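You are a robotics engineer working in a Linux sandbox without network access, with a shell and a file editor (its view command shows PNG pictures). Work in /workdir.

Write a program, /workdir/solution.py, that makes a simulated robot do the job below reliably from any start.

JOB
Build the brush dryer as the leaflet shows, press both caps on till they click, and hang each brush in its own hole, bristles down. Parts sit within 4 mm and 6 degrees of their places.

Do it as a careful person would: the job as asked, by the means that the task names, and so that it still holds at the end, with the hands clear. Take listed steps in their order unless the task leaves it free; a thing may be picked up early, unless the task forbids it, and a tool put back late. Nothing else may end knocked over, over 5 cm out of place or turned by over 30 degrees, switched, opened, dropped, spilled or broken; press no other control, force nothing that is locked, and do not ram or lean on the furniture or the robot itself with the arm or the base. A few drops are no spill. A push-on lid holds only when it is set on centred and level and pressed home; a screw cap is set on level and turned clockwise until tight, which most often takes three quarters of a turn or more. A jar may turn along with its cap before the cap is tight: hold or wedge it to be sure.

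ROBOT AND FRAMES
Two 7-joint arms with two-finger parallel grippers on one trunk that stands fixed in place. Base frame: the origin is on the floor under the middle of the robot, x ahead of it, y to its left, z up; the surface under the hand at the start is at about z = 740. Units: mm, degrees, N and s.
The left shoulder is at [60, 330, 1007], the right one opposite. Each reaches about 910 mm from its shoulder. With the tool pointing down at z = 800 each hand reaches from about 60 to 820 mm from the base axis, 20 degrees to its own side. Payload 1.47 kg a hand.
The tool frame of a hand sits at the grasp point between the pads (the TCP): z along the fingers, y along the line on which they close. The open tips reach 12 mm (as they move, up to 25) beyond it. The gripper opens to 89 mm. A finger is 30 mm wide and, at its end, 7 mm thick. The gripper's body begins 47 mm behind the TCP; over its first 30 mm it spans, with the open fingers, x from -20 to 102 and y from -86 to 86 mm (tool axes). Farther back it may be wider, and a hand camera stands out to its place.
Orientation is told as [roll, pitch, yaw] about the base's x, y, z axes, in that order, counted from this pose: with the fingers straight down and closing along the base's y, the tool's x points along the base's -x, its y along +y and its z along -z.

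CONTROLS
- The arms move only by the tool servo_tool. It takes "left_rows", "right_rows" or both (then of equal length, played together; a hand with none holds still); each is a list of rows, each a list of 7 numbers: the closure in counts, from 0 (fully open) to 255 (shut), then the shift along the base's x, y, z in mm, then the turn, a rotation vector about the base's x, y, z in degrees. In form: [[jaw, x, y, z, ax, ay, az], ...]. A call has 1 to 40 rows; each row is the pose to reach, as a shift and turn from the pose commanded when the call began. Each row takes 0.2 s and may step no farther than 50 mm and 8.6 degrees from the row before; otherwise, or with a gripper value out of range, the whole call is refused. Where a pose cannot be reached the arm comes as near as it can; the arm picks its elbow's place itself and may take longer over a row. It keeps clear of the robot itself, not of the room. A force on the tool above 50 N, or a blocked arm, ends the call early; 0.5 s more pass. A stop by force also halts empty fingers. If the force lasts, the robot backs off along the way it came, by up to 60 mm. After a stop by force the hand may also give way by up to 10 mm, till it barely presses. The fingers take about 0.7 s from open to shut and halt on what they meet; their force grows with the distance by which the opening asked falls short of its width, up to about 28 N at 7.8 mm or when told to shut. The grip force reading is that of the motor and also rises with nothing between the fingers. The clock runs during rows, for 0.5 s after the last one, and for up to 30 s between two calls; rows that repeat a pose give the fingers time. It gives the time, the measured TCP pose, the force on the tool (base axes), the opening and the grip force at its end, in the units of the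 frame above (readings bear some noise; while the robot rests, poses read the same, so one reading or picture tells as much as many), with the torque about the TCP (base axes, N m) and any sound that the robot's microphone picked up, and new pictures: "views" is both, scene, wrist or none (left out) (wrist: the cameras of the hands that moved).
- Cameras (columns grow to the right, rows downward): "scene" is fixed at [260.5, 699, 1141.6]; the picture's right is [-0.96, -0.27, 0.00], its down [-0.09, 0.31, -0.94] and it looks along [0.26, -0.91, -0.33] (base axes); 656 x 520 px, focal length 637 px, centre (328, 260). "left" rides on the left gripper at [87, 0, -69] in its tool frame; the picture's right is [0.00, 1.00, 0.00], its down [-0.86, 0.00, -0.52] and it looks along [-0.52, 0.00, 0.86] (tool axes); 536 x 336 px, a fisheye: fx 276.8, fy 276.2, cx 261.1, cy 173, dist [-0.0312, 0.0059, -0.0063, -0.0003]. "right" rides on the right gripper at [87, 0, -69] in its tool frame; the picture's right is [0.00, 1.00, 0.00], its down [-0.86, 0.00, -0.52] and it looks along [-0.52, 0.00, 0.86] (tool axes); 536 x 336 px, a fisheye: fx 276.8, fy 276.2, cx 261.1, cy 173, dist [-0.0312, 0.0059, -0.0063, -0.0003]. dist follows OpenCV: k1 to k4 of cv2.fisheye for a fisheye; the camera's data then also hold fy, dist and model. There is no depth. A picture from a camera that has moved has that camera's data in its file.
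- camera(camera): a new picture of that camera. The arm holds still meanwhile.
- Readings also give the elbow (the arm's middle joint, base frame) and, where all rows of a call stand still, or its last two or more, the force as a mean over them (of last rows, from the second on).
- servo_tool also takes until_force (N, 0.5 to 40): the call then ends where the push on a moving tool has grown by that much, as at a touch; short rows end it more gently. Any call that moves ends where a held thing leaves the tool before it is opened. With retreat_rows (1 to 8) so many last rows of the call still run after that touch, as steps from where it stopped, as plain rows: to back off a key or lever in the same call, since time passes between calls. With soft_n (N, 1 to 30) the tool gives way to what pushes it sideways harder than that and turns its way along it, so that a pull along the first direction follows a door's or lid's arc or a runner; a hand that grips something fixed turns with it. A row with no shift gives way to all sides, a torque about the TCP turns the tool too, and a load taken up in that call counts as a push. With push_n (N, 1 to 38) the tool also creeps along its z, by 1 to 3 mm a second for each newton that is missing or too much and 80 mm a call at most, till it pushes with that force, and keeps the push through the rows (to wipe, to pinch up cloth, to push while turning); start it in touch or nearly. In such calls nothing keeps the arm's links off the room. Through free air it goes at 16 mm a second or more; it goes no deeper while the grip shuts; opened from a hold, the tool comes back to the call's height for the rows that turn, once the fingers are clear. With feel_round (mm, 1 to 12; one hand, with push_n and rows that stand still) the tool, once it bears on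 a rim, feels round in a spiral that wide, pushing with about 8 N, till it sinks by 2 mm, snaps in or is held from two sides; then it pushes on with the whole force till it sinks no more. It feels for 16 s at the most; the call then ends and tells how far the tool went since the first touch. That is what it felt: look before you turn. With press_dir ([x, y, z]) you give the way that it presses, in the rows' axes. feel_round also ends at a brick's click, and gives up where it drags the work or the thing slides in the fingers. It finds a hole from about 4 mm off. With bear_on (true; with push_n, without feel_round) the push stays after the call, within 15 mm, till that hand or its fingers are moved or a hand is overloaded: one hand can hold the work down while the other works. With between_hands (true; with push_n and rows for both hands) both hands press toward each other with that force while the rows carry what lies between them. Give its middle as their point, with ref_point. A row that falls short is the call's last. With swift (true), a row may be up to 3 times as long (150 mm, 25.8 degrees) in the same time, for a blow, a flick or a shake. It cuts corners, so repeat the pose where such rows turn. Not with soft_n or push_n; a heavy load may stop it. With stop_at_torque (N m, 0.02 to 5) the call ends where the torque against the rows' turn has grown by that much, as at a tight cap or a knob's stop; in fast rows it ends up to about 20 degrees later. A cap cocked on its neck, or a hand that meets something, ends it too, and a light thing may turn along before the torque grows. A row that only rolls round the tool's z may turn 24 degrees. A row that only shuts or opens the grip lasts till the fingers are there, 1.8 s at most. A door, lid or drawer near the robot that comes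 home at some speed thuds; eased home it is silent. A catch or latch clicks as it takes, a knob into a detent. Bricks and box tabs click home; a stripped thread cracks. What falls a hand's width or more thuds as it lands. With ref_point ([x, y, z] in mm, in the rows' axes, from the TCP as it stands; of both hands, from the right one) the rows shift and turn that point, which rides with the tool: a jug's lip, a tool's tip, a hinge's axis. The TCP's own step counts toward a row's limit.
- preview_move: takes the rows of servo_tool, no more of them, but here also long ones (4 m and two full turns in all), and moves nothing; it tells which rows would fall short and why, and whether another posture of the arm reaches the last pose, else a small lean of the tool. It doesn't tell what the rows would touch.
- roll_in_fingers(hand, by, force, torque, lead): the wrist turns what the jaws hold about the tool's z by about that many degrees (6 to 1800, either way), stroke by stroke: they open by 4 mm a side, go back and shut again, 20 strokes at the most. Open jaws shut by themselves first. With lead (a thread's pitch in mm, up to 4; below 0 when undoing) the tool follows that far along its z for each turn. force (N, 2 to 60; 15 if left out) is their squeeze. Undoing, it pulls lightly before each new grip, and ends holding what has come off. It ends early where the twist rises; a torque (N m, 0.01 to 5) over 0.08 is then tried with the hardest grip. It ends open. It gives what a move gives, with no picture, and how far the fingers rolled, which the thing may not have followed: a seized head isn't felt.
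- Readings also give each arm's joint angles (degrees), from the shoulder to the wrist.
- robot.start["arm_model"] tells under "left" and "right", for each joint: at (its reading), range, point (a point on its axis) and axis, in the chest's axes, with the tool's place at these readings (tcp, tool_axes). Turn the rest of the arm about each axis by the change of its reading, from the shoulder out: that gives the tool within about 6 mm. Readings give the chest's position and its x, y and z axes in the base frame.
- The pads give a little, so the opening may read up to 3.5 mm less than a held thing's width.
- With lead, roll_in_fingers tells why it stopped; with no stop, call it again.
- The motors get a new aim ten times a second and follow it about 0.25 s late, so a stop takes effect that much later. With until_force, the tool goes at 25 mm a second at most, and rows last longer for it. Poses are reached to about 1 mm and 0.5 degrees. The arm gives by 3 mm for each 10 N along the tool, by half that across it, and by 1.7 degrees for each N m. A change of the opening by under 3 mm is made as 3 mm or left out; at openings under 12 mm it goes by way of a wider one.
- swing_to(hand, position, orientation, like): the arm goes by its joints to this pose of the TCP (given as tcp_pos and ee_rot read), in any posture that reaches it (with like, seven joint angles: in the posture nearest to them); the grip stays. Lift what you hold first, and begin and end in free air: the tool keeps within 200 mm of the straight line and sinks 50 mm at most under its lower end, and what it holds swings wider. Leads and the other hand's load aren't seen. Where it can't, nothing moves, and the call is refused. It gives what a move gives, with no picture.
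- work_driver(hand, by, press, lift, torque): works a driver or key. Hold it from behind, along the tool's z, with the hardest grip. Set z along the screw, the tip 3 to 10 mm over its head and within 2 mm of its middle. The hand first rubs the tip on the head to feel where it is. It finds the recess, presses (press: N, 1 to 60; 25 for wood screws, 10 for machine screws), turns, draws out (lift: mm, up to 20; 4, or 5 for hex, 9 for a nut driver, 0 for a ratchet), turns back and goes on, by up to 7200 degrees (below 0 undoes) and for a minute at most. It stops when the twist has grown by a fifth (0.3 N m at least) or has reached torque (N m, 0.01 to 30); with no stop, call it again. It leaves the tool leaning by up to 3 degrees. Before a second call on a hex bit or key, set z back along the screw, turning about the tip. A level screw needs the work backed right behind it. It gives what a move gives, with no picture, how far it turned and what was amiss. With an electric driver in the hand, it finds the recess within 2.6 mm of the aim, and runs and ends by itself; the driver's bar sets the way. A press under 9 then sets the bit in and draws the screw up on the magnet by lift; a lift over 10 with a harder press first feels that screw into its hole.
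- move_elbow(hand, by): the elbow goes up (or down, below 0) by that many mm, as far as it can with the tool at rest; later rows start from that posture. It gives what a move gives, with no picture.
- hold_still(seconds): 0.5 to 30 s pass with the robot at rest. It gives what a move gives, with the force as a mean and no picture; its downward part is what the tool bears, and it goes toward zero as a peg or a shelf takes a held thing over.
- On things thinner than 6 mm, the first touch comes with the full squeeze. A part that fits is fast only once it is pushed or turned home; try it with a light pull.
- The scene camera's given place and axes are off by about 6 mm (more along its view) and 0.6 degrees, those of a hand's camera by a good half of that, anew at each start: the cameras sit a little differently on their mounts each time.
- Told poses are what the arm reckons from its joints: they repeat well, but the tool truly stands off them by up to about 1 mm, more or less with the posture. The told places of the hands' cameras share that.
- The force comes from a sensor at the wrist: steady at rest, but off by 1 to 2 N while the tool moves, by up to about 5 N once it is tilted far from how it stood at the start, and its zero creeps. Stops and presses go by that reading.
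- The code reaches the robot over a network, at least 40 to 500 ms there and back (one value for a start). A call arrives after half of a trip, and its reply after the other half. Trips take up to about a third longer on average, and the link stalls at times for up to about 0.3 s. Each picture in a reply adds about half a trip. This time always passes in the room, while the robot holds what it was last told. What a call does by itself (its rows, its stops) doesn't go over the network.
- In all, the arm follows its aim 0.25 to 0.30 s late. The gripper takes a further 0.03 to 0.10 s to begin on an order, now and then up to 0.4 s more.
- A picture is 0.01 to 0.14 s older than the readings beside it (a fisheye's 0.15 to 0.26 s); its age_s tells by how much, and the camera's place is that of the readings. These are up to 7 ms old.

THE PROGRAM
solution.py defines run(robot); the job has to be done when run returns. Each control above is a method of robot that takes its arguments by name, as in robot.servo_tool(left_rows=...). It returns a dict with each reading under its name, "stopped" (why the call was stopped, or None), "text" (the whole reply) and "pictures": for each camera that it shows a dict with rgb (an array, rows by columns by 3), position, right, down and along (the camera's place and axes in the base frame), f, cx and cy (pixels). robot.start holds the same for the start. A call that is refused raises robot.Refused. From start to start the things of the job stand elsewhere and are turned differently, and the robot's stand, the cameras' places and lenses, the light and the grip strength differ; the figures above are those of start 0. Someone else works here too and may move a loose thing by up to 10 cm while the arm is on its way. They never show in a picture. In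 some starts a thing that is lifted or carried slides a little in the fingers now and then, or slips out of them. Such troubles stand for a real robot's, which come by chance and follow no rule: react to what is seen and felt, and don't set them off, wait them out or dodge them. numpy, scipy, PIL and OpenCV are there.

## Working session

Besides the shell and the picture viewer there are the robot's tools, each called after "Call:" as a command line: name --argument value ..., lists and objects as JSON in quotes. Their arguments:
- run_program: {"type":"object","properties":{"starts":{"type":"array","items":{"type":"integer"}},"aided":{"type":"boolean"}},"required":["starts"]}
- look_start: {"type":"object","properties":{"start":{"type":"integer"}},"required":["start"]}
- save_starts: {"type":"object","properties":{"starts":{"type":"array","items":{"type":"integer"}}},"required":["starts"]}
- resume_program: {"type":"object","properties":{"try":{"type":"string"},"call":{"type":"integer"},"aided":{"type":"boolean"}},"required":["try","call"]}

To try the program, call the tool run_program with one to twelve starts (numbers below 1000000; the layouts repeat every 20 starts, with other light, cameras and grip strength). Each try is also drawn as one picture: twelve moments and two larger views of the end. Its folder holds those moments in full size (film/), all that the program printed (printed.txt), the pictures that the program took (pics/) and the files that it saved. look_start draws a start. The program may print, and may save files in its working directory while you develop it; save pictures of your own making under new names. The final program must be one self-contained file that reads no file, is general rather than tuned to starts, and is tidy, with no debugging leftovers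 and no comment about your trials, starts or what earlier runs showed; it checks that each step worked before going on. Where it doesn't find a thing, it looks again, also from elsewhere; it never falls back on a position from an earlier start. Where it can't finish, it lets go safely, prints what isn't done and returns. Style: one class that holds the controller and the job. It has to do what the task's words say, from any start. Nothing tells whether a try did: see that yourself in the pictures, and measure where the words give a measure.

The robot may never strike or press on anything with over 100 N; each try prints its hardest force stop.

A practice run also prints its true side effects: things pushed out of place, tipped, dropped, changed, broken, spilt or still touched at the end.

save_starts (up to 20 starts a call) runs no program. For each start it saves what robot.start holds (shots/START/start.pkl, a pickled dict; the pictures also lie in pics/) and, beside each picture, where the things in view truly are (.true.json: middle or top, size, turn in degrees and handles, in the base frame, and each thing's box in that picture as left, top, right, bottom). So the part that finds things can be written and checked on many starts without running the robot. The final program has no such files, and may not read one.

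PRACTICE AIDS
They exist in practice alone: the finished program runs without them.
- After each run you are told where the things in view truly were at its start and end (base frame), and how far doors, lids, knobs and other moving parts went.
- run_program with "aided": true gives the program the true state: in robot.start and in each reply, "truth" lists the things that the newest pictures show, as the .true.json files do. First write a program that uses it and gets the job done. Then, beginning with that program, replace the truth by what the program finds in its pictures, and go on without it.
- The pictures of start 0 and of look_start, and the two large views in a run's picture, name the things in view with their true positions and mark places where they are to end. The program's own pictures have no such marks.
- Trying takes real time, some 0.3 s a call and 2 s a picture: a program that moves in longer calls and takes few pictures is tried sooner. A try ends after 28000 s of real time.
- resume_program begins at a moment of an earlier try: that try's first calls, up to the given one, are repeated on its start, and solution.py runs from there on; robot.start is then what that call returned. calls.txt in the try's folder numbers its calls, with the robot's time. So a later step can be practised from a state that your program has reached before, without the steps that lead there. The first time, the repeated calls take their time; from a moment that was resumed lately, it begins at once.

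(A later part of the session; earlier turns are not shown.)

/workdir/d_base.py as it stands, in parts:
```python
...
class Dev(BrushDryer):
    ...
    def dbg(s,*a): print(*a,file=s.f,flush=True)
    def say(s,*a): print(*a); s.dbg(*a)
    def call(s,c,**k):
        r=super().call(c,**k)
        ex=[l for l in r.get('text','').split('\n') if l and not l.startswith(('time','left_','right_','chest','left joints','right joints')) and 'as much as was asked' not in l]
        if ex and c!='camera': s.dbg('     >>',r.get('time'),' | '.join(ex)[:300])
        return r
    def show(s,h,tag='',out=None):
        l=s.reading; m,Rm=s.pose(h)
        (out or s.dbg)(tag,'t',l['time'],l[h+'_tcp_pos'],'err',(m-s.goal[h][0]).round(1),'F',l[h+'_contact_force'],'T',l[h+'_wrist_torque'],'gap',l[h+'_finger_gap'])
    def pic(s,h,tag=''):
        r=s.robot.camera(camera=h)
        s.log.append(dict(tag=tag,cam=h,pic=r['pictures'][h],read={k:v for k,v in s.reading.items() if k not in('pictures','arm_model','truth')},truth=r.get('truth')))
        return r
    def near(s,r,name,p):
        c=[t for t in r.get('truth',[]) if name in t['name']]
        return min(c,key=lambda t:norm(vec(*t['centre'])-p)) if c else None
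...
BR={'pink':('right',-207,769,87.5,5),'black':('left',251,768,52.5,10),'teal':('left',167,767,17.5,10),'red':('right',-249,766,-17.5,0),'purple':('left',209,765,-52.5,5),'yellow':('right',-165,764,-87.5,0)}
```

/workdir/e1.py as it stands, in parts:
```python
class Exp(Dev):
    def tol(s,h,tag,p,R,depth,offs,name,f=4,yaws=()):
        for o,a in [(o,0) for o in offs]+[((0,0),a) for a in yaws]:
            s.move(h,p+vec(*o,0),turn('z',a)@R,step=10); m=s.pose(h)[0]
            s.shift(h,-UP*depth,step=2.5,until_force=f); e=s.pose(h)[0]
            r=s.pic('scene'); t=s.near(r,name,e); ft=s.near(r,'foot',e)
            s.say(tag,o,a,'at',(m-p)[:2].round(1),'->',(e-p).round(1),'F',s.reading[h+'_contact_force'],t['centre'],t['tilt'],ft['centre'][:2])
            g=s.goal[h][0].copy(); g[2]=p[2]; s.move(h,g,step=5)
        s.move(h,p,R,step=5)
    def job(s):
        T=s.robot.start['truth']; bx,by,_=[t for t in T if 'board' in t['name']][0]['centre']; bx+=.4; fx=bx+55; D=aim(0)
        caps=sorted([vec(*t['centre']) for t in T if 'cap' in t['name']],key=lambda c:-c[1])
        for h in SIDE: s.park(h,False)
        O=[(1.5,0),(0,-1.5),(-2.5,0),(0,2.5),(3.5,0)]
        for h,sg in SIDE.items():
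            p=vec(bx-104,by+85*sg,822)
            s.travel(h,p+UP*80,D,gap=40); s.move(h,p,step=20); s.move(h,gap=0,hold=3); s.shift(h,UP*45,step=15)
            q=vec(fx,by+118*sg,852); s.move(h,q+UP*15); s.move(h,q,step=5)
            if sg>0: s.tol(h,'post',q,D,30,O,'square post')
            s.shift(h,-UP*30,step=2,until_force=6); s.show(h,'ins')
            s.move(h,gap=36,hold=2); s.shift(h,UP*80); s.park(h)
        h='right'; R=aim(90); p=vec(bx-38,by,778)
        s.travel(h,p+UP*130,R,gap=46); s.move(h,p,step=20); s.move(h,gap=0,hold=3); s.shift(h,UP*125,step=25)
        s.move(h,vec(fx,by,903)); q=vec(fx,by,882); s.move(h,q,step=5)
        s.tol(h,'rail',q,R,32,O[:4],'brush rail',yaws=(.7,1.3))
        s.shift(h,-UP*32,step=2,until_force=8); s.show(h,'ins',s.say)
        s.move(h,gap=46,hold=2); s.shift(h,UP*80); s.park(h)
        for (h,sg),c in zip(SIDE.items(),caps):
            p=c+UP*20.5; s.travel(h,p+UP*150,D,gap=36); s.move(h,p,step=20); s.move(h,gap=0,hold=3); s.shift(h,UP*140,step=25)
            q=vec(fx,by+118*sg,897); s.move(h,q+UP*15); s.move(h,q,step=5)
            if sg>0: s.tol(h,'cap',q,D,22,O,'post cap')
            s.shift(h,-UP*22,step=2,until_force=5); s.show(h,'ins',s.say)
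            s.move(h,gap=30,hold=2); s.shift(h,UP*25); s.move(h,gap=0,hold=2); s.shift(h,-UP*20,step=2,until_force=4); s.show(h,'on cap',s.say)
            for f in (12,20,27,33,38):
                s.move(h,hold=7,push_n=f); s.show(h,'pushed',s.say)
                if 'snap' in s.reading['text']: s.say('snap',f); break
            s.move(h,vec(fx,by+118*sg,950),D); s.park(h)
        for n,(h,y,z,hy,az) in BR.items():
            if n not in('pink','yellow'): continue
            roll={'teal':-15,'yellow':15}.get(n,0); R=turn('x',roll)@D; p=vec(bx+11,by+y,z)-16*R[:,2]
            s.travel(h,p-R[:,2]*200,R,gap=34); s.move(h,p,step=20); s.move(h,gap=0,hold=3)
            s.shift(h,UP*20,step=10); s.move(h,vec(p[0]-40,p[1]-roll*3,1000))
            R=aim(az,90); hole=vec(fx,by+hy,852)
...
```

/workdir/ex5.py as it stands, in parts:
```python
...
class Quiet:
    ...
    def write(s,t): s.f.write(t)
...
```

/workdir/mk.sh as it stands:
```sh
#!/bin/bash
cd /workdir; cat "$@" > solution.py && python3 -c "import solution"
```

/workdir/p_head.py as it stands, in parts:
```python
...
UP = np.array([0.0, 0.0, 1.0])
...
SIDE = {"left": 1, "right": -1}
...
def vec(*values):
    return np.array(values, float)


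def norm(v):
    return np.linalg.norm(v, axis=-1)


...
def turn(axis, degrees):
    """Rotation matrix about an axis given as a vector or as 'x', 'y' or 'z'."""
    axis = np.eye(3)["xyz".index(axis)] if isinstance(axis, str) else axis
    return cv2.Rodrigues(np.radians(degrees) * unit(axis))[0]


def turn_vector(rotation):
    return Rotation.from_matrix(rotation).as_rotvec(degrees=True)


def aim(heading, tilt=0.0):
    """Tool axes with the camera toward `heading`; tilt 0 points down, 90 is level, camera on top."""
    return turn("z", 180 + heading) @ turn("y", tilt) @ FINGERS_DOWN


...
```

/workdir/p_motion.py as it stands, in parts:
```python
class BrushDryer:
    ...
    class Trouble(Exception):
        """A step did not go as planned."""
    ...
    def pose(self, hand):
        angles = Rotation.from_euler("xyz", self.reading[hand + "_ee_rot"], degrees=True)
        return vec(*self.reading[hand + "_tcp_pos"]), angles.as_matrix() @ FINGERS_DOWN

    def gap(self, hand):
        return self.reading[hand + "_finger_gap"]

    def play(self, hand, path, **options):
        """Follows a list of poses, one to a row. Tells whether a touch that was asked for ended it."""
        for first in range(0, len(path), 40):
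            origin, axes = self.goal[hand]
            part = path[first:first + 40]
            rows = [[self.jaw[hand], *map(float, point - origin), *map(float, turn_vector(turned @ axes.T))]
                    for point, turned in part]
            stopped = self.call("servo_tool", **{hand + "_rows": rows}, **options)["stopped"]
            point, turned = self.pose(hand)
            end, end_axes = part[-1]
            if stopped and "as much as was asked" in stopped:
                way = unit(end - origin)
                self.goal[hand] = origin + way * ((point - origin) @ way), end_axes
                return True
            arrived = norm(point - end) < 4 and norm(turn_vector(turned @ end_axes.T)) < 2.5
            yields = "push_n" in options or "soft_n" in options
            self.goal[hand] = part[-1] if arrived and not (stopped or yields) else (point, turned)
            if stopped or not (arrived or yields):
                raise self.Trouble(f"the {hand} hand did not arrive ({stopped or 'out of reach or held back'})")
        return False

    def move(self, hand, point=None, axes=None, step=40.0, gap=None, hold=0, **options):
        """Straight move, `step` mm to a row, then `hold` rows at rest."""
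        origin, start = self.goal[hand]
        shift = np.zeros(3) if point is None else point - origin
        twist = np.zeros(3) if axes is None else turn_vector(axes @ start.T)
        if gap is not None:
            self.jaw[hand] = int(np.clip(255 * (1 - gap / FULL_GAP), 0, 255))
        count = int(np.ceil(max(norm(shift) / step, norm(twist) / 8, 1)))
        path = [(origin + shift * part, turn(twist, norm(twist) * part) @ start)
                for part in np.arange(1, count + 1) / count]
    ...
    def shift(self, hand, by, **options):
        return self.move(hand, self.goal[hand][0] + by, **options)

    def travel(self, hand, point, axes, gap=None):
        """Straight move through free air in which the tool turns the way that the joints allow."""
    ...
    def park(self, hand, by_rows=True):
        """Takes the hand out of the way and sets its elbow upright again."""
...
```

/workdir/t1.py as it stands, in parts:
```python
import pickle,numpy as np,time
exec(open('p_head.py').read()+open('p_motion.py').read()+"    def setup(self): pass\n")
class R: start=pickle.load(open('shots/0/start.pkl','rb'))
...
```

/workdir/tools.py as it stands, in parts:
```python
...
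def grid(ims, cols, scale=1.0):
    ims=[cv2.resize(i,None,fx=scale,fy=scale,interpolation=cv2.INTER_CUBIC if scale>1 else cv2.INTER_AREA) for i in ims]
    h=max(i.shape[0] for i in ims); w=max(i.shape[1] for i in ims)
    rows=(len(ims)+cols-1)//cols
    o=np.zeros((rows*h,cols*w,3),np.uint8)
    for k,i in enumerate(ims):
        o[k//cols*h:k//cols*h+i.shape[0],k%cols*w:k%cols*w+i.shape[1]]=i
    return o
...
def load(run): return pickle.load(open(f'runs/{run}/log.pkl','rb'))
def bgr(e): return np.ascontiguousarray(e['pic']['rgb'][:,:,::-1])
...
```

Call:
run_program --starts '[0]' --aided true

```text
start 0: the program ran to its end; ended at 167 s after 114 calls; force stops 0; side effects: none; picture: runs/013_start0/film.png
truly, at the start (base frame, mm): brush rail middle [480.0, -55.0, 765.0], turned -90.0 degrees; square post middle [414.0, 30.0, 802.0], turned -90.0 degrees; square post middle [414.0, -140.0, 802.0], turned -90.0 degrees; pink blush brush middle [500.0, -262.0, 769.0], turned -90.0 degrees; black buffing brush middle [503.0, 196.0, 768.0], turned -90.0 degrees; teal contour brush middle [502.0, 112.0, 767.0], turned -90.0 degrees; red concealer brush middle [505.0, -304.0, 766.0], turned -90.0 degrees; purple blending brush middle [504.0, 154.0, 765.0], turned -90.0 degrees; yellow liner brush middle [508.0, -220.0, 764.0], turned -90.0 degrees; post cap middle [395.0, 151.0, 756.0], turned 178.0 degrees; post cap middle [421.0, -187.0, 756.0], turned -95.0 degrees; green work board middle [518.0, -55.0, 756.0], turned -90.0 degrees; dryer foot middle [573.0, -55.0, 761.0], turned -90.0 degrees
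truly, at the end (base frame, mm): brush rail middle [573.0, -54.0, 845.0], turned -90.0 degrees; square post middle [573.0, 63.0, 808.0], turned -90.0 degrees; square post middle [573.0, -172.0, 809.0], turned -90.0 degrees; pink blush brush middle [500.0, -262.0, 769.0], turned -90.0 degrees; black buffing brush middle [503.0, 196.0, 768.0], turned -90.0 degrees; teal contour brush middle [502.0, 112.0, 767.0], turned -90.0 degrees; red concealer brush middle [505.0, -304.0, 766.0], turned -90.0 degrees; purple blending brush middle [504.0, 154.0, 765.0], turned -90.0 degrees; yellow liner brush middle [508.0, -220.0, 764.0], turned -90.0 degrees; post cap middle [573.0, 63.0, 861.0], turned 163.0 degrees; post cap middle [421.0, -187.0, 756.0], turned -95.0 degrees; dryer foot middle [573.0, -55.0, 761.0], turned -90.0 degrees; green work board middle [518.0, -55.0, 756.0], turned -90.0 degrees; dryer leaflet middle [823.0, -38.0, 873.0], turned -93.0 degrees
 -0.2 -4.1] F [0.3, -0.1, 0.6] [577.0, 63.0, 828.0] 0 [573.0, -55.0]
rail (1.5, 0) 0 at [ 1.7 -0.3] -> [  1.9  -0.2 -23.8] F [-0.6, -0.2, 0.4] [575.0, -54.0, 845.0] 0 [573.0, -55.0]
rail (0, -1.5) 0 at [ 0.6 -2.1] -> [  0.5  -1.3 -24.2] F [-0.5, 0.1, 0.7] [574.0, -55.0, 845.0] 0 [573.0, -55.0]
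rail (-2.5, 0) 0 at [-2.8  0.3] -> [ -1.7   0.1 -24.1] F [0.0, 0.3, 0.3] [571.0, -54.0, 845.0] 0 [573.0, -55.0]
rail (0, 2.5) 0 at [0.5 2.2] -> [ 0.9  2.6 -6.5] F [-0.4, -0.1, 1.2] [574.0, -52.0, 863.0] 4 [573.0, -55.0]
rail (0, 0) 0.7 at [0.6 0.1] -> [  0.4  -0.4 -24.4] F [-0.2, 0.0, 1.4] [573.0, -55.0, 845.0] 0 [573.0, -55.0]
rail (0, 0) 1.3 at [ 0.2 -0.3] -> [  0.7   0.  -24.3] F [-0.3, -0.1, 0.4] [574.0, -54.0, 845.0] 0 [573.0, -55.0]
ins t 110.4 [574.4, -54.5, 857.5] err [ 1.   0.5 -0. ] F [-0.3, -0.4, 0.5] T [0.03, 0.01, 0.01] gap 29.9
cap (1.5, 0) 0 at [ 1.5 -0.5] -> [  1.6  -0.7 -15.5] F [0.0, 0.1, 0.8] [575.0, 63.0, 862.0] 0 [573.0, -55.0]
cap (0, -1.5) 0 at [-0.4 -2.3] -> [ -0.5  -1.8 -15.6] F [-0.1, 0.0, 0.4] [574.0, 62.0, 862.0] 0 [573.0, -55.0]
cap (-2.5, 0) 0 at [-2.5 -0.3] -> [ -2.   -1.1 -15.7] F [0.4, 0.0, 0.7] [572.0, 62.0, 862.0] 0 [573.0, -55.0]
cap (0, 2.5) 0 at [0.2 2.6] -> [ 0.7  2.2 -6.7] F [0.0, -0.1, 0.0] [574.0, 66.0, 871.0] 0 [573.0, -55.0]
cap (3.5, 0) 0 at [3.3 0.1] -> [ 3.6 -0.8 -6.2] F [0.0, -0.1, 0.1] [577.0, 63.0, 871.0] 0 [573.0, -55.0]
ins t 153.2 [574.2, 62.3, 881.4] err [ 0.8 -0.7 -0. ] F [0.2, 0.0, 0.8] T [0.03, 0.06, -0.01] gap 18.9
on cap t 159.3 [574.0, 61.9, 894.6] err [ 0.6 -1.1 -0. ] F [0.1, 0.1, 0.4] T [0.02, 0.0, 0.0] gap 0.0
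pushed t 161.5 [575.2, 61.0, 894.1] err [0. 0. 0.] F [-0.6, 0.2, 12.0] T [0.03, 0.08, -0.01] gap 0.0
pushed t 163.6 [576.9, 60.0, 893.9] err [0. 0. 0.] F [-1.6, 0.6, 20.9] T [0.08, 0.06, -0.01] gap 0.0
pushed t 165.8 [577.5, 60.3, 893.2] err [0. 0. 0.] F [-2.2, 1.8, 26.3] T [0.04, 0.22, -0.01] gap 0.0
snap 27
last):
  File "solution.py", line 212, in go
    try: s.job()
         ~~~~~^^
  File "solution.py", line 253, in job
    s.move(h,vec(fx,by+118*sg,950),D); s.park(h)
    ~~~~~~^^^^^^^^^^^^^^^^^^^^^^^^^^^
  File "solution.py", line 149, in move
    return self.play(hand, path + path[-1:] * hold, **options)
           ~~~~~~~~~^^^^^^^^^^^^^^^^^^^^^^^^^^^^^^^^^^^^^^^^^^
  File "solution.py", line 136, in play
    raise self.Trouble(f"the {hand} hand did not arrive ({stopped or 'out of reach or held back'})")
<run_path>.BrushDryer.Trouble: the left hand did not arrive (out of reach or held back)
```

```bash
cd /workdir && head -12 runs/013_start0/full.txt | cut -c1-220; tail -22 runs/013_start0/full.txt | head -12 | cut -c1-260
```

```text
post (1.5, 0) 0 at [1.3 0.2] -> [ 1.1 -0.6 -5. ] F [-1.7, -0.2, 0.7] [574.0, 63.0, 827.0] 0 [573.0, -55.0]
post (0, -1.5) 0 at [ 0.  -1.9] -> [ 0.7 -0.6 -5.6] F [0.0, 0.2, -0.3] [573.0, 63.0, 827.0] 0 [573.0, -55.0]
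post (-2.5, 0) 0 at [-1.9 -0.2] -> [-2.1 -0.5 -4.2] F [0.0, 0.0, -0.3] [571.0, 63.0, 828.0] 0 [573.0, -55.0]
post (0, 2.5) 0 at [0.7 3.2] -> [ 0.5  2.5 -4. ] F [-0.1, -0.1, 0.3] [573.0, 66.0, 829.0] 0 [573.0, -55.0]
post (3.5, 0) 0 at [3.9 0. ] -> [ 4.2 -0.2 -4.1] F [0.3, -0.1, 0.6] [577.0, 63.0, 828.0] 0 [573.0, -55.0]
ins t 38.8 [573.5, 62.9, 828.2] err [ 0.1 -0.1 -0. ] F [-0.3, -0.2, 0.3] T [0.03, 0.0, 0.0] gap 16.1
ins t 56.5 [573.6, -173.4, 827.6] err [ 0.2 -0.4 -0. ] F [-0.3, 0.4, 0.6] T [-0.06, -0.03, 0.0] gap 16.1
rail (1.5, 0) 0 at [ 1.7 -0.3] -> [  1.9  -0.2 -23.8] F [-0.6, -0.2, 0.4] [575.0, -54.0, 845.0] 0 [573.0, -55.0]
rail (0, -1.5) 0 at [ 0.6 -2.1] -> [  0.5  -1.3 -24.2] F [-0.5, 0.1, 0.7] [574.0, -55.0, 845.0] 0 [573.0, -55.0]
rail (-2.5, 0) 0 at [-2.8  0.3] -> [ -1.7   0.1 -24.1] F [0.0, 0.3, 0.3] [571.0, -54.0, 845.0] 0 [573.0, -55.0]
rail (0, 2.5) 0 at [0.5 2.2] -> [ 0.9  2.6 -6.5] F [-0.4, -0.1, 1.2] [574.0, -52.0, 863.0] 4 [573.0, -55.0]
rail (0, 0) 0.7 at [0.6 0.1] -> [  0.4  -0.4 -24.4] F [-0.2, 0.0, 1.4] [573.0, -55.0, 845.0] 0 [573.0, -55.0]
cap (3.5, 0) 0 at [3.3 0.1] -> [ 3.6 -0.8 -6.2] F [0.0, -0.1, 0.1] [577.0, 63.0, 871.0] 0 [573.0, -55.0]
ins t 153.2 [574.2, 62.3, 881.4] err [ 0.8 -0.7 -0. ] F [0.2, 0.0, 0.8] T [0.03, 0.06, -0.01] gap 18.9
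on cap t 159.3 [574.0, 61.9, 894.6] err [ 0.6 -1.1 -0. ] F [0.1, 0.1, 0.4] T [0.02, 0.0, 0.0] gap 0.0
pushed t 161.5 [575.2, 61.0, 894.1] err [0. 0. 0.] F [-0.6, 0.2, 12.0] T [0.03, 0.08, -0.01] gap 0.0
pushed t 163.6 [576.9, 60.0, 893.9] err [0. 0. 0.] F [-1.6, 0.6, 20.9] T [0.08, 0.06, -0.01] gap 0.0
     >> 165.8 heard: snap
pushed t 165.8 [577.5, 60.3, 893.2] err [0. 0. 0.] F [-2.2, 1.8, 26.3] T [0.04, 0.22, -0.01] gap 0.0
snap 27
last):
  File "solution.py", line 212, in go
    try: s.job()
         ~~~~~^^
```

```bash
cd /workdir && python3 - <<'E'
s=open('p_motion.py').read()
s=s.replace('''            arrived = norm(point - end) < 4 and norm(turn_vector(turned @ end_axes.T)) < 2.5
            yields = "push_n" in options or "soft_n" in options
            self.goal[hand] = part[-1] if arrived and not (stopped or yields) else (point, turned)
            if stopped or not (arrived or yields):
                raise self.Trouble(f"the {hand} hand did not arrive ({stopped or 'out of reach or held back'})")
        return False
''','''            yields = "push_n" in options or "soft_n" in options
            short = "out of reach" in self.reading["text"] and norm(point - end) > 2.5
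            astray = norm(point - end) > 30 or norm(turn_vector(turned @ end_axes.T)) > 3
            self.goal[hand] = (point, turned) if stopped or yields or short or astray else part[-1]
            if stopped or not yields and (short or astray):
                raise self.Trouble(f"the {hand} hand did not arrive ({stopped or 'out of reach'})")
        return False

    def make_good(self, hand):
        """In free air: takes up what the hand stands off its goal, as it does after a hard push."""
        point, axes = self.goal[hand]
        if norm(self.pose(hand)[0] - point) > 1.8:
            self.goal[hand] = self.pose(hand)
            self.move(hand, point, axes)
''')
open('p_motion.py','w').write(s)
s=open('e1.py').read()
s=s.replace("if sg>0: s.tol(h,'post',q,D,30,O,'square post')","""for o in ([(1.2,0),(0,-2),(-2,1.5),(3,0)] if sg>0 else [(1,1),(-1.5,0),(0,2.5)]):
                s.move(h,q+vec(*o,0),D,step=5); s.make_good(h); s.shift(h,-UP*30,step=2,until_force=4); s.show(h,f'touch {o}',s.say)
                if s.pose(h)[0][2]>840:
                    try:
                        if sg>0: s.move(h,hold=2,push_n=10,feel_round=4)
                        else: s.move(h,hold=10,push_n=8,soft_n=1)
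                    except s.Trouble as e: s.say(e)
                    s.show(h,'felt',s.say); r=s.pic('scene'); s.say(s.near(r,'foot',q)['centre'],s.near(r,'square post',q)['tilt'])
                g=s.goal[h][0].copy(); g[2]=q[2]; s.move(h,g,step=5); s.show(h,'up')
            s.move(h,q,D,step=5); s.make_good(h)""")
s=s.replace("s.tol(h,'rail',q,R,32,O[:4],'brush rail',yaws=(.7,1.3))","").replace("if sg>0: s.tol(h,'cap',q,D,22,O,'post cap')","")
s=s.replace("s.move(h,vec(fx,by+118*sg,950),D); s.park(h)","s.move(h,vec(fx,by+118*sg,950),D); s.show(h,'after push',s.say); s.make_good(h); s.park(h)")
s=s.replace("s.shift(h,-UP*30,step=2,until_force=6); s.show(h,'ins')","""s.shift(h,-UP*30,step=2,until_force=6); s.show(h,'ins')
            if s.pose(h)[0][2]>840: s.move(h,hold=2,push_n=10,feel_round=4)""")
s=s.replace("s.show(h,'pushed',s.say)","s.show(h,'pushed')")
open('e1.py','w').write(s)
E
./mk.sh p_head.py p_motion.py d_base.py e1.py
```

```text
(no output)
```

Call:
run_program --starts '[0]' --aided true

```text
start 0: the program ran to its end; ended at 368 s after 183 calls; force stops 0; side effects: none; picture: runs/014_start0/film.png
truly, at the start (base frame, mm): brush rail middle [480.0, -55.0, 765.0], turned -90.0 degrees; square post middle [414.0, 30.0, 802.0], turned -90.0 degrees; square post middle [414.0, -140.0, 802.0], turned -90.0 degrees; pink blush brush middle [500.0, -262.0, 769.0], turned -90.0 degrees; black buffing brush middle [503.0, 196.0, 768.0], turned -90.0 degrees; teal contour brush middle [502.0, 112.0, 767.0], turned -90.0 degrees; red concealer brush middle [505.0, -304.0, 766.0], turned -90.0 degrees; purple blending brush middle [504.0, 154.0, 765.0], turned -90.0 degrees; yellow liner brush middle [508.0, -220.0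, 764.0], turned -90.0 degrees; post cap middle [395.0, 151.0, 756.0], turned 178.0 degrees; post cap middle [421.0, -187.0, 756.0], turned -95.0 degrees; green work board middle [518.0, -55.0, 756.0], turned -90.0 degrees; dryer foot middle [573.0, -55.0, 761.0], turned -90.0 degrees
truly, at the end (base frame, mm): brush rail middle [574.0, -54.0, 845.0], turned -90.0 degrees; square post middle [574.0, 64.0, 808.0], turned -90.0 degrees; square post middle [574.0, -172.0, 808.0], turned -90.0 degrees; pink blush brush middle [574.0, 33.0, 866.0], turned -98.0 degrees; black buffing brush middle [503.0, 196.0, 768.0], turned -90.0 degrees; teal contour brush middle [502.0, 112.0, 767.0], turned -90.0 degrees; red concealer brush middle [505.0, -304.0, 766.0], turned -90.0 degrees; purple blending brush middle [504.0, 154.0, 765.0], turned -90.0 degrees; yellow liner brush middle [658.0, -88.0, 755.0], turned -42.0 degrees; post cap middle [574.0, 64.0, 861.0], turned 178.0 degrees; post cap middle [516.0, -192.0, 758.0], turned 16.0 degrees; green work board middle [518.0, -55.0, 756.0], turned -90.0 degrees
-0. ] F [0.1, 0.0, 0.2] T [0.0, 0.01, 0.0] gap 16.1
felt t 104.9 [574.4, -170.1, 847.9] err [0. 0. 0.] F [-0.5, -0.4, 7.4] T [0.03, -0.03, 0.0] gap 16.1
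[573.0, -55.0, 761.0] 0
ins t 148.8 [572.9, -58.4, 854.6] err [-0.5 -3.4 -0. ] F [-0.2, 0.3, 0.7] T [-0.1, -0.07, 0.02] gap 29.9
ins t 169.0 [573.4, 62.8, 881.4] err [ 0.  -0.2 -0. ] F [0.2, 0.1, 0.9] T [-0.04, -0.03, -0.01] gap 18.9
on cap t 175.1 [573.7, 62.7, 894.8] err [ 0.3 -0.3 -0. ] F [0.2, -0.1, 0.7] T [0.02, 0.01, -0.01] gap 0.0
snap 27
after push t 182.7 [567.7, 65.8, 929.8] err [ -5.7   2.8 -20.2] F [0.1, -0.1, 0.0] T [0.01, 0.0, -0.02] gap 0.0
ins t 199.2 [572.0, -176.5, 891.1] err [-1.4 -3.5 -0. ] F [-0.1, 0.0, 0.7] T [-0.02, -0.01, -0.01] gap 18.9
on cap t 206.1 [572.2, -176.0, 895.2] err [-1.2 -3.  -0.9] F [0.1, 0.2, 0.2] T [-0.04, 0.0, 0.0] gap 0.0
after push t 218.7 [565.5, -174.8, 922.3] err [ -7.9  -1.8 -27.7] F [-0.3, 0.3, 0.0] T [-0.07, -0.04, 0.0] gap 0.0
pink (1.5, 0) 0 at [1.1 0.2] -> [ 1.9  0.1 -7.4] F [-1.3, -0.6, 0.2] [578.0, 33.0, 936.0] 1 [574.0, -54.0]
pink (0, -1.5) 0 at [ 0.2 -1.3] -> [  0.2  -1.1 -76.6] F [-1.4, -0.9, -0.1] [576.0, 32.0, 867.0] 1 [574.0, -54.0]
pink (-2.5, 0) 0 at [-3.4  0.3] -> [ -1.9  -0.  -76.9] F [-1.2, -0.9, -0.3] [574.0, 33.0, 866.0] 1 [574.0, -54.0]
pink (0, 2.5) 0 at [0.1 2.3] -> [  0.8   2.6 -76.4] F [-1.5, -1.1, 0.4] [576.0, 36.0, 867.0] 1 [574.0, -54.0]
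pink (3.5, 0) 0 at [ 4.1 -0.3] -> [ 4.5  0.1 -7.4] F [-1.2, -1.0, 0.2] [580.0, 33.0, 936.0] 1 [574.0, -54.0]
pink (-5, 0) 0 at [-5.7  0.2] -> [ -4.7   0.2 -77.1] F [-1.5, -0.8, -0.1] [571.0, 33.0, 866.0] 1 [574.0, -54.0]
ins t 302.1 [557.7, 31.7, 897.4] err [ 0.2  0.6 -0. ] F [-1.5, -1.0, -0.2] T [-0.01, -0.06, 0.14] gap 22.1
yellow (1.5, 0) 0 at [1.7 0.1] -> [ 2.   0.2 -5.9] F [-1.2, -0.4, 0.1] [582.0, -142.0, 928.0] 0 [573.0, -54.0]
yellow (0, -1.5) 0 at [ 0.1 -1.7] -> [ 0.7 -1.4 -6.2] F [-0.9, -0.4, 0.2] [581.0, -144.0, 928.0] 0 [573.0, -54.0]
yellow (-2.5, 0) 0 at [-2.5 -0.5] -> [-1.9  0.1 -6.2] F [-1.0, -0.5, -0.4] [579.0, -142.0, 928.0] 0 [573.0, -54.0]
yellow (0, 2.5) 0 at [0.4 2.3] -> [ 0.7  2.5 -5.9] F [-1.3, -0.5, 0.1] [581.0, -140.0, 928.0] 0 [573.0, -54.0]
yellow (3.5, 0) 0 at [ 3.5 -0.2] -> [ 3.9 -0.1 -6. ] F [-1.1, 0.1, 0.6] [584.0, -142.0, 929.0] 1 [574.0, -54.0]
yellow (-5, 0) 0 at [-4.2 -0.7] -> [ -5.   -0.1 -61.3] F [-1.3, -0.5, 0.2] [575.0, -142.0, 874.0] 0 [574.0, -54.0]
ins t 357.9 [558.0, -143.0, 953.6] err [ 0.6 -0.5 -0. ] F [-1.3, -0.6, 0.3] T [-0.02, -0.07, 0.08] gap 12.4
```

```bash
cd /workdir && cut -c1-250 runs/014_start0/full.txt | grep -v -e pushed
```

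```text
touch (1.2, 0) t 22.9 [574.6, 62.9, 831.1] err [ 0.  -0.1 -0. ] F [-0.3, 0.1, 0.5] T [0.0, -0.01, 0.0] gap 16.1
up t 24.4 [575.1, 63.0, 852.2] err [0.5 0.  0.2] F [0.1, 0.0, -0.2] T [0.0, 0.02, -0.01] gap 16.1
touch (0, -2) t 26.5 [574.1, 61.9, 850.4] err [ 0.7  0.9 -0. ] F [-0.1, 0.2, 0.2] T [0.05, 0.03, -0.01] gap 16.1
     >> 30.3 the left tool went since the first touch: [-1.2, -0.1, -18.7] | stopped in row 3 (left hand): it sank and bears again, or is held from two sides; the commanded pose is now the measured one
the left hand did not arrive (stopped in row 3 (left hand): it sank and bears again, or is held from two sides; the commanded pose is now the measured one)
felt t 30.3 [573.7, 62.0, 831.4] err [0. 0. 0.] F [0.1, -0.2, 0.3] T [0.05, 0.06, 0.0] gap 16.1
[573.0, -55.0, 761.0] 1
up t 31.9 [573.6, 61.8, 851.5] err [-0.1 -0.2 -0.5] F [0.2, 0.0, -0.3] T [0.0, 0.03, -0.01] gap 16.1
touch (-2, 1.5) t 34.0 [572.2, 64.5, 851.0] err [ 0.8  0.  -0. ] F [0.0, 0.0, 0.1] T [0.01, 0.01, -0.01] gap 16.1
     >> 53.0 the left tool went since the first touch: [0.4, -2.5, -0.7]
felt t 53.0 [572.9, 60.7, 830.2] err [0. 0. 0.] F [2.9, 6.6, 6.5] T [0.39, -0.19, -0.02] gap 16.1
[573.0, -56.0, 761.0] 1
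up t 54.6 [570.7, 60.2, 845.3] err [-2.2 -0.5 -6.7] F [3.7, 4.8, -2.4] T [0.36, -0.25, -0.02] gap 16.1
touch (3, 0) t 57.7 [576.5, 58.9, 850.4] err [ 0.1 -4.1 -0. ] F [0.0, -0.3, 0.3] T [0.04, 0.01, 0.0] gap 16.1
     >> 66.9 the left tool went since the first touch: [-2.0, 4.1, -20.1] | stopped in row 3 (left hand): it sank and bears again, or is held from two sides; the commanded pose is now the measured one
the left hand did not arrive (stopped in row 3 (left hand): it sank and bears again, or is held from two sides; the commanded pose is now the measured one)
felt t 66.9 [574.6, 63.1, 830.3] err [0. 0. 0.] F [-0.1, -0.2, 0.1] T [0.01, -0.03, 0.0] gap 16.1
[573.0, -55.0, 761.0] 0
up t 68.7 [574.4, 63.1, 851.9] err [-0.2  0.  -0.1] F [0.1, -0.2, -0.7] T [0.04, 0.02, -0.01] gap 16.1
ins t 72.8 [573.5, 62.9, 830.4] err [ 0.1 -0.1 -0. ] F [0.2, -0.3, 0.4] T [0.02, 0.02, 0.0] gap 16.1
touch (1, 1) t 88.8 [573.6, -171.9, 846.9] err [-0.8  0.1 -0. ] F [-0.4, -0.1, 0.5] T [0.0, 0.0, 0.01] gap 16.1
felt t 91.6 [573.1, -172.4, 828.0] err [0. 0. 0.] F [-2.5, -0.9, 7.1] T [0.02, 0.06, -0.02] gap 16.1
[573.0, -55.0, 761.0] 1
up t 93.2 [572.5, -172.7, 848.0] err [-0.6 -0.3 -4. ] F [0.0, 0.0, 0.0] T [-0.01, -0.02, 0.0] gap 16.1
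touch (-1.5, 0) t 98.3 [571.9, -173.1, 828.1] err [ 0.  -0.1 -0. ] F [-0.1, 0.3, 0.5] T [-0.03, -0.06, -0.01] gap 16.1
up t 99.9 [571.6, -172.9, 851.5] err [-0.3  0.1 -0.5] F [-0.2, 0.0, -0.1] T [0.01, -0.02, -0.01] gap 16.1
touch (0, 2.5) t 102.1 [573.6, -170.3, 847.9] err [ 0.2  0.2 -0. ] F [0.1, 0.0, 0.2] T [0.0, 0.01, 0.0] gap 16.1
felt t 104.9 [574.4, -170.1, 847.9] err [0. 0. 0.] F [-0.5, -0.4, 7.4] T [0.03, -0.03, 0.0] gap 16.1
[573.0, -55.0, 761.0] 0
up t 105.8 [573.0, -170.5, 847.9] err [-1.4 -0.4 -4.1] F [0.3, 0.4, 2.1] T [-0.01, -0.11, 0.0] gap 16.1
ins t 108.9 [573.4, -173.0, 846.5] err [ 0.  0. -0.] F [-0.4, -0.2, -0.4] T [0.02, -0.07, 0.0] gap 16.1
     >> 127.1 the right tool went since the first touch: [0.3, -0.4, -0.2]
ins t 148.8 [572.9, -58.4, 854.6] err [-0.5 -3.4 -0. ] F [-0.2, 0.3, 0.7] T [-0.1, -0.07, 0.02] gap 29.9
ins t 169.0 [573.4, 62.8, 881.4] err [ 0.  -0.2 -0. ] F [0.2, 0.1, 0.9] T [-0.04, -0.03, -0.01] gap 18.9
on cap t 175.1 [573.7, 62.7, 894.8] err [ 0.3 -0.3 -0. ] F [0.2, -0.1, 0.7] T [0.02, 0.01, -0.01] gap 0.0
     >> 181.6 heard: snap
snap 27
after push t 182.7 [567.7, 65.8, 929.8] err [ -5.7   2.8 -20.2] F [0.1, -0.1, 0.0] T [0.01, 0.0, -0.02] gap 0.0
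ins t 199.2 [572.0, -176.5, 891.1] err [-1.4 -3.5 -0. ] F [-0.1, 0.0, 0.7] T [-0.02, -0.01, -0.01] gap 18.9
on cap t 206.1 [572.2, -176.0, 895.2] err [-1.2 -3.  -0.9] F [0.1, 0.2, 0.2] T [-0.04, 0.0, 0.0] gap 0.0
after push t 218.7 [565.5, -174.8, 922.3] err [ -7.9  -1.8 -27.7] F [-0.3, 0.3, 0.0] T [-0.07, -0.04, 0.0] gap 0.0
pink (1.5, 0) 0 at [1.1 0.2] -> [ 1.9  0.1 -7.4] F [-1.3, -0.6, 0.2] [578.0, 33.0, 936.0] 1 [574.0, -54.0]
pink (0, -1.5) 0 at [ 0.2 -1.3] -> [  0.2  -1.1 -76.6] F [-1.4, -0.9, -0.1] [576.0, 32.0, 867.0] 1 [574.0, -54.0]
pink (-2.5, 0) 0 at [-3.4  0.3] -> [ -1.9  -0.  -76.9] F [-1.2, -0.9, -0.3] [574.0, 33.0, 866.0] 1 [574.0, -54.0]
pink (0, 2.5) 0 at [0.1 2.3] -> [  0.8   2.6 -76.4] F [-1.5, -1.1, 0.4] [576.0, 36.0, 867.0] 1 [574.0, -54.0]
pink (3.5, 0) 0 at [ 4.1 -0.3] -> [ 4.5  0.1 -7.4] F [-1.2, -1.0, 0.2] [580.0, 33.0, 936.0] 1 [574.0, -54.0]
pink (-5, 0) 0 at [-5.7  0.2] -> [ -4.7   0.2 -77.1] F [-1.5, -0.8, -0.1] [571.0, 33.0, 866.0] 1 [574.0, -54.0]
ins t 302.1 [557.7, 31.7, 897.4] err [ 0.2  0.6 -0. ] F [-1.5, -1.0, -0.2] T [-0.01, -0.06, 0.14] gap 22.1
     >> 304.8 heard: thud
yellow (1.5, 0) 0 at [1.7 0.1] -> [ 2.   0.2 -5.9] F [-1.2, -0.4, 0.1] [582.0, -142.0, 928.0] 0 [573.0, -54.0]
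yellow (0, -1.5) 0 at [ 0.1 -1.7] -> [ 0.7 -1.4 -6.2] F [-0.9, -0.4, 0.2] [581.0, -144.0, 928.0] 0 [573.0, -54.0]
yellow (-2.5, 0) 0 at [-2.5 -0.5] -> [-1.9  0.1 -6.2] F [-1.0, -0.5, -0.4] [579.0, -142.0, 928.0] 0 [573.0, -54.0]
yellow (0, 2.5) 0 at [0.4 2.3] -> [ 0.7  2.5 -5.9] F [-1.3, -0.5, 0.1] [581.0, -140.0, 928.0] 0 [573.0, -54.0]
yellow (3.5, 0) 0 at [ 3.5 -0.2] -> [ 3.9 -0.1 -6. ] F [-1.1, 0.1, 0.6] [584.0, -142.0, 929.0] 1 [574.0, -54.0]
yellow (-5, 0) 0 at [-4.2 -0.7] -> [ -5.   -0.1 -61.3] F [-1.3, -0.5, 0.2] [575.0, -142.0, 874.0] 0 [574.0, -54.0]
ins t 357.9 [558.0, -143.0, 953.6] err [ 0.6 -0.5 -0. ] F [-1.3, -0.6, 0.3] T [-0.02, -0.07, 0.08] gap 12.4
```

```bash
cd /workdir
python3 -c "
from tools import *
L=load('011_start1')
ims=[]
for e in L:
    if e['cam']!='scene' and e['tag'].split()[0] in ('pink','black','teal','red','purple','yellow'):
        im=bgr(e)[:,160:360].copy(); cv2.putText(im,e['tag'],(5,15),0,.5,(0,0,255),1); ims.append(im)
ims=ims[0::2]+ims[1::2]
cv2.imwrite('v/a.png',grid(ims,6,1.5))
"
```

```text
(no output)
```

View /workdir/v/a.png

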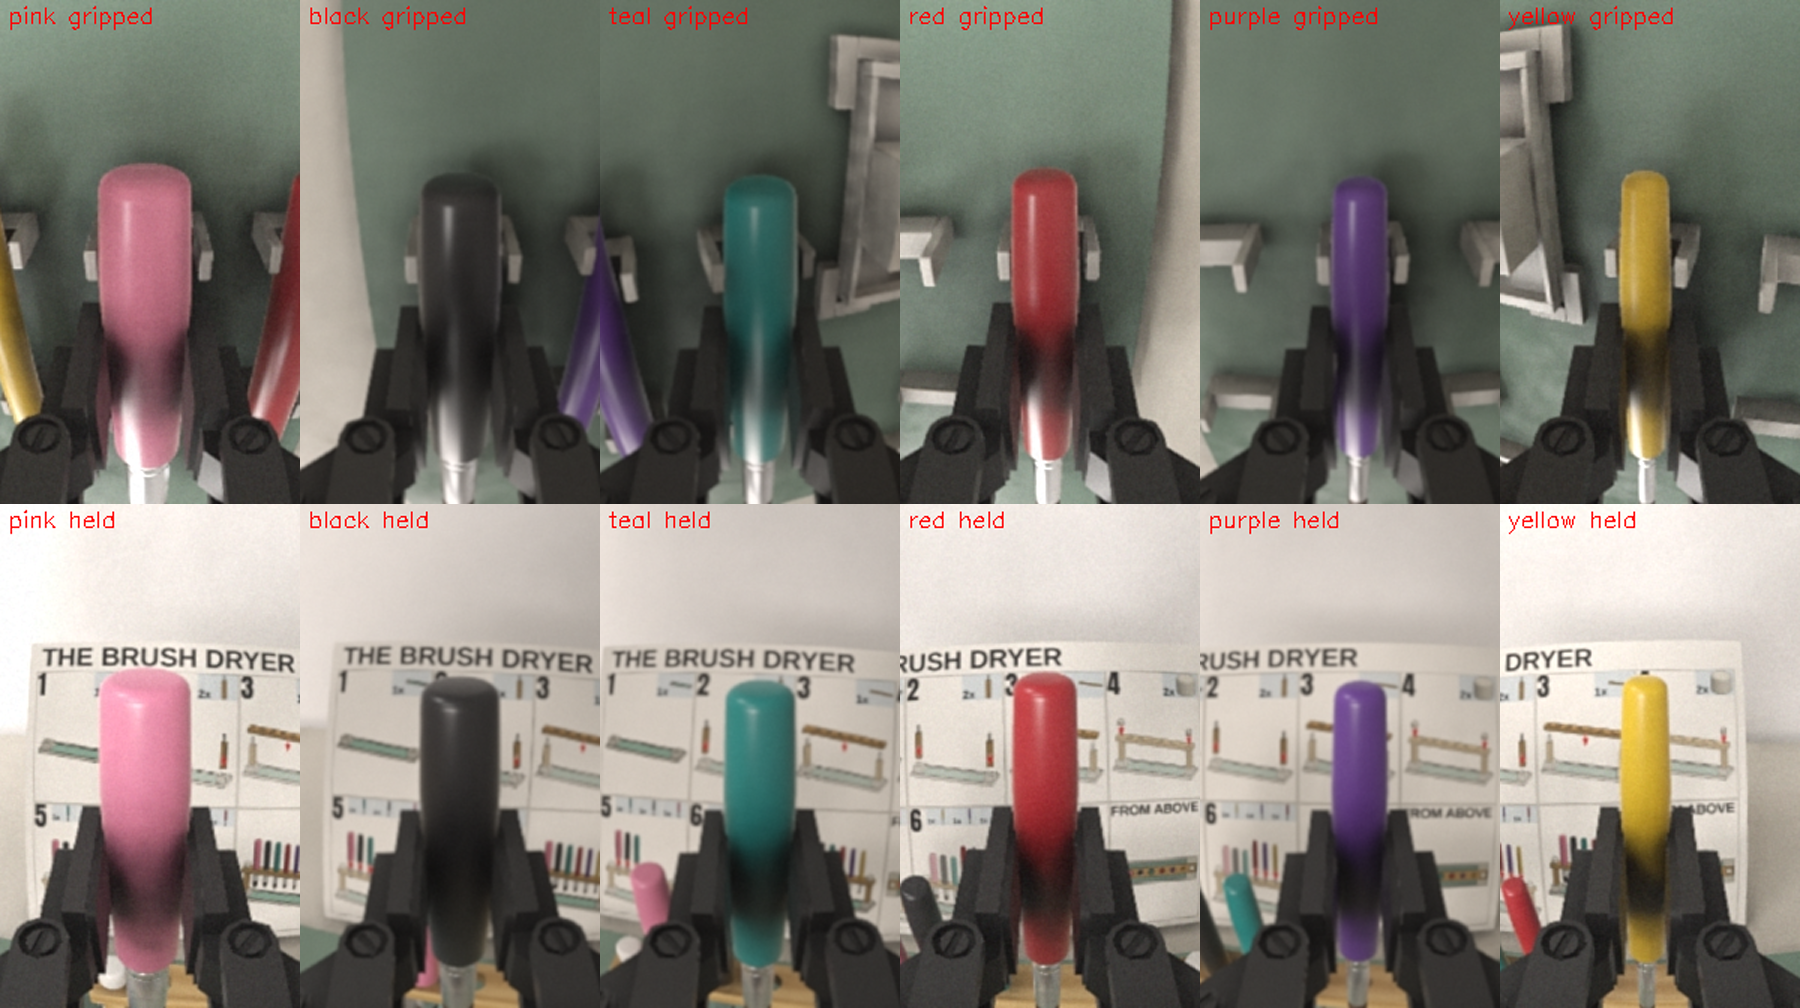

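```bash
cd /workdir && cat > e2.py <<'E'
class Exp(Dev):
    def inhand(s,h,name,tag):
        r=s.pic(h,tag); m,Rm=s.pose(h); t=s.near(r,name,m)
        if t is None or norm(vec(*t['centre'])-m)>90: t=s.near(s.pic('scene',tag+' lost'),name,m)
        if t is None: s.say(tag,'not seen'); return None
        return (vec(*t['centre'])-m)@Rm,t
    def cmp(s,tag,a,b):
        if a is None or b is None: return vec(0,0,0)
        d=b[0]-a[0]
        if np.abs(d).max()>1.7: s.say('SLID',tag,d.round(1),'tilt',b[1]['tilt']); return d
        return 0*d
    def peck(s,h,q,depth,tag,rim):
        for k,o in enumerate([(0,0),(1,0),(-1,0),(0,1),(0,-1),(1,1),(-1,-1),(1,-1),(-1,1)]):
            s.move(h,q+vec(*o,0)*1.2,step=5); s.shift(h,-UP*depth,step=2.5,until_force=8)
            if s.pose(h)[0][2]<rim: break
            s.shift(h,UP*(q[2]-s.goal[h][0][2]))
        s.show(h,tag+' in')
        if k: s.say(tag,'pecks',k)
    def guard(s,h,name,f,*a):
        try: f(h,*a)
        except s.Trouble as e:
            s.say('TROUBLE',name,s.reading['time'],str(e)[:130],'gap',s.gap(h),'at',s.pose(h)[0])
            s.call('hold_still',seconds=2); r=s.pic('scene','dropped'); s.say([(t['centre'],t['yaw'],t['tilt']) for t in r['truth'] if name in t['name']])
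            s.move(h,gap=60); s.shift(h,UP*(1040-s.goal[h][0][2])); s.pic(h,'dropped'); s.park(h)
            s.travel(h,vec(s.bx-50,s.by+120*SIDE[h],1030),aim(0,25)); s.pic(h,'dropped'); s.park(h); return False
        return True
    def post(s,h,sg):
        bx,by,fx,D=s.bx,s.by,s.bx+55,aim(0)
        p=vec(bx-104,by+85*sg,822)
        s.travel(h,vec(fx,by+118*sg,920),D,gap=60); s.move(h,vec(fx,by+118*sg,860)); s.pic(h,'socket look'); s.shift(h,UP*40)
        s.move(h,p+UP*78); r=s.pic(h,'post look'); t=s.near(r,'square post',p)
        if np.abs(vec(*t['centre'])[:2]-p[:2]).max()>1.5: s.say('MOVED',t)
        s.move(h,p,step=20,gap=40); s.move(h,gap=0,hold=3); a=s.inhand(h,'square post','post gripped')
        s.shift(h,UP*45,step=15)
        q=vec(fx,by+118*sg,860); s.move(h,q+UP*7); s.move(h,q,step=5); d=s.cmp('post',a,s.inhand(h,'square post','post above'))
        s.peck(h,q-D@d,42,'post',840)
        s.move(h,gap=36,hold=2); s.shift(h,UP*80); s.pic(h,'post set'); s.park(h)
    def rail(s,h):
        bx,by,fx=s.bx,s.by,s.bx+55; R=aim(-90*SIDE[h]); p=vec(bx-38,by,778)
        s.travel(h,vec(bx-20,by,960),aim(0,25),gap=60); s.pic(h,'pins look')
        s.travel(h,p+UP*150,R); s.pic(h,'rail high'); s.move(h,p+UP*70); r=s.pic(h,'rail look'); t=s.near(r,'brush rail',p)
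        if np.abs(vec(*t['centre'])[:2]-p[:2]).max()>1.5: s.say('MOVED',t)
        s.move(h,p,step=20,gap=46); s.move(h,gap=0,hold=3); a=s.inhand(h,'brush rail','rail gripped')
        s.shift(h,UP*120,step=25); q=vec(fx,by,893); s.move(h,q); d=s.cmp('rail',a,s.inhand(h,'brush rail','rail above'))
        s.peck(h,q-R@d,45,'rail',866)
        s.move(h,gap=46,hold=2); s.shift(h,UP*80); s.pic(h,'rail set'); s.park(h)
    def cap(s,h,sg,c):
        D=aim(0); pin=vec(s.bx+55,s.by+118*sg,0)
        s.travel(h,pin+UP*930,D,gap=60); s.pic(h,'pin look')
        s.travel(h,vec(c[0],c[1],930),D); r=s.pic(h,'cap high')
        for k in range(3):
            s.move(h,vec(c[0],c[1],830)); r=s.pic(h,'cap look')
            t=s.near(r,'post cap',c); d=vec(*t['centre'])-c; c=vec(*t['centre'])
            if norm(d)<2: break
            s.say('MOVED cap',d,t['tilt']); s.shift(h,UP*50)
        if t['tilt']>45:
            s.say('lying',t['yaw'])
            for az in (90,-90,-150*SIDE[h]):
                s.travel(h,vec(c[0],c[1],850),aim(az)); s.pic(h,'lying look')
            s.travel(h,vec(c[0],c[1],850),D); s.move(h,c+vec(6,0,20),gap=34); s.move(h,gap=0,hold=3); s.pic(h,'lying gripped'); s.move(h,gap=34,hold=2)
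            s.move(h,vec(c[0],c[1],950)); s.park(h); return
        s.move(h,c+UP*20.5,step=20,gap=34); s.move(h,gap=0,hold=3); a=s.inhand(h,'post cap','cap gripped')
        if s.gap(h)<15: raise s.Trouble('missed cap')
        s.shift(h,UP*140,step=25); s.move(h,pin+UP*915); q=pin+UP*902; s.move(h,q,step=5); d=s.cmp('cap',a,s.inhand(h,'post cap','cap above'))
        s.peck(h,q-D@d,30,'cap',887+d[2])
        s.move(h,gap=30,hold=2); s.shift(h,UP*25); s.pic(h,'cap rests'); s.move(h,gap=0,hold=2)
        s.shift(h,-UP*25,step=2,until_force=4); s.show(h,'on cap')
        for f in (15,23,31,38):
            s.move(h,hold=7,push_n=f); s.show(h,'pushed')
            if 'snap' in s.reading['text']: s.dbg('snap at',f); break
        else: s.say('no snap')
        s.move(h,pin+UP*960,D); s.make_good(h); s.move(h,pin+UP*930,gap=60); s.pic(h,'cap set'); s.park(h)
    def brush(s,h,n):
        bx,by,fx,D=s.bx,s.by,s.bx+55,aim(0); h,y,z,hy,az=BR[n]
        roll={'teal':-15,'yellow':15}.get(n,0); R=turn('x',roll)@D; g=vec(bx+11,by+y,z); p=g-16*R[:,2]
        s.travel(h,p-R[:,2]*230,R,gap=50); s.move(h,p-R[:,2]*100); r=s.pic(h,n+' look'); t=s.near(r,n,g)
        if abs(t['centre'][1]-g[1])>1.5: s.say('MOVED',t)
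        s.move(h,p,step=20,gap=34); s.move(h,gap=0,hold=3); a=s.inhand(h,n,n+' gripped')
        s.shift(h,UP*20,step=10); s.move(h,vec(p[0]-40,p[1]-roll*3,1000))
        R=aim(az,90); hole=vec(fx,by+hy,852)
        s.travel(h,hole+vec(-130,0,130),R); s.cmp(n+' standoff',a,s.inhand(h,n,n+' standoff'))
        q=hole+UP*130-16*R[:,2]; s.move(h,q); d=s.cmp(n,a,s.inhand(h,n,n+' above'))
        q=q-R@d; s.move(h,q); s.shift(h,-UP*95,step=3,until_force=4); s.show(h,n+' ins')
        if s.pose(h)[0][2]>905: s.say(n,'high',s.pose(h)[0]); s.cmp(n+' jam',a,s.inhand(h,n,n+' jam'))
        s.move(h,gap=s.gap(h)+7,hold=2); s.shift(h,-R[:,2]*40,step=10); s.pic(h,n+' set')
        s.shift(h,vec(-20,0,130)); s.park(h)
    def job(s):
        T=s.robot.start['truth']; bx,by,_=[t for t in T if 'board' in t['name']][0]['centre']; bx+=.4; s.bx,s.by=bx,by; D=aim(0)
        for c in ('left','right','scene'): s.log.append(dict(tag='start',cam=c,pic=s.robot.start['pictures'][c],read={},truth=T))
        for h in SIDE: s.park(h,False)
        for h,sg in SIDE.items():
            s.travel(h,vec(bx-130,by+250*sg,960),aim(0,20)); T=T+s.pic(h,'wide')['truth']
            c=vec(bx-40,by+70*sg,990)
            for az in (-90*sg,0,90*sg):
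                s.travel(h,c,aim(az)); T=T+s.pic(h,'survey')['truth']
            s.travel(h,vec(bx-100,by,970),aim(0,25)); T=T+s.pic(h,'survey')['truth']
            s.park(h)
        caps=[]
        for t in T[::-1]:
            if 'cap' in t['name'] and all(norm(vec(*t['centre'])-c)>10 for c in caps): caps.append(vec(*t['centre']))
        caps=sorted(caps[:2],key=lambda c:-c[1])
        for h,sg in SIDE.items():
            if not s.guard(h,'square post',s.post,sg): return
        if not s.guard('left' if by>0 else 'right','brush rail',s.rail): return
        for (h,sg),c in zip(SIDE.items(),caps): s.guard(h,'post cap',s.cap,sg,c)
        for n in BR: s.guard(BR[n][0],n,s.brush,n)
        for k in range(3): s.call('hold_still',seconds=1); s.pic('scene','end')
        s.travel('left',vec(bx-90,by+60,1000),aim(0,45))
        for k in range(3): s.call('hold_still',seconds=1); s.pic('left','end')
        s.park('left')
E
./mk.sh p_head.py p_motion.py d_base.py e2.py
```

```text
(no output)
```

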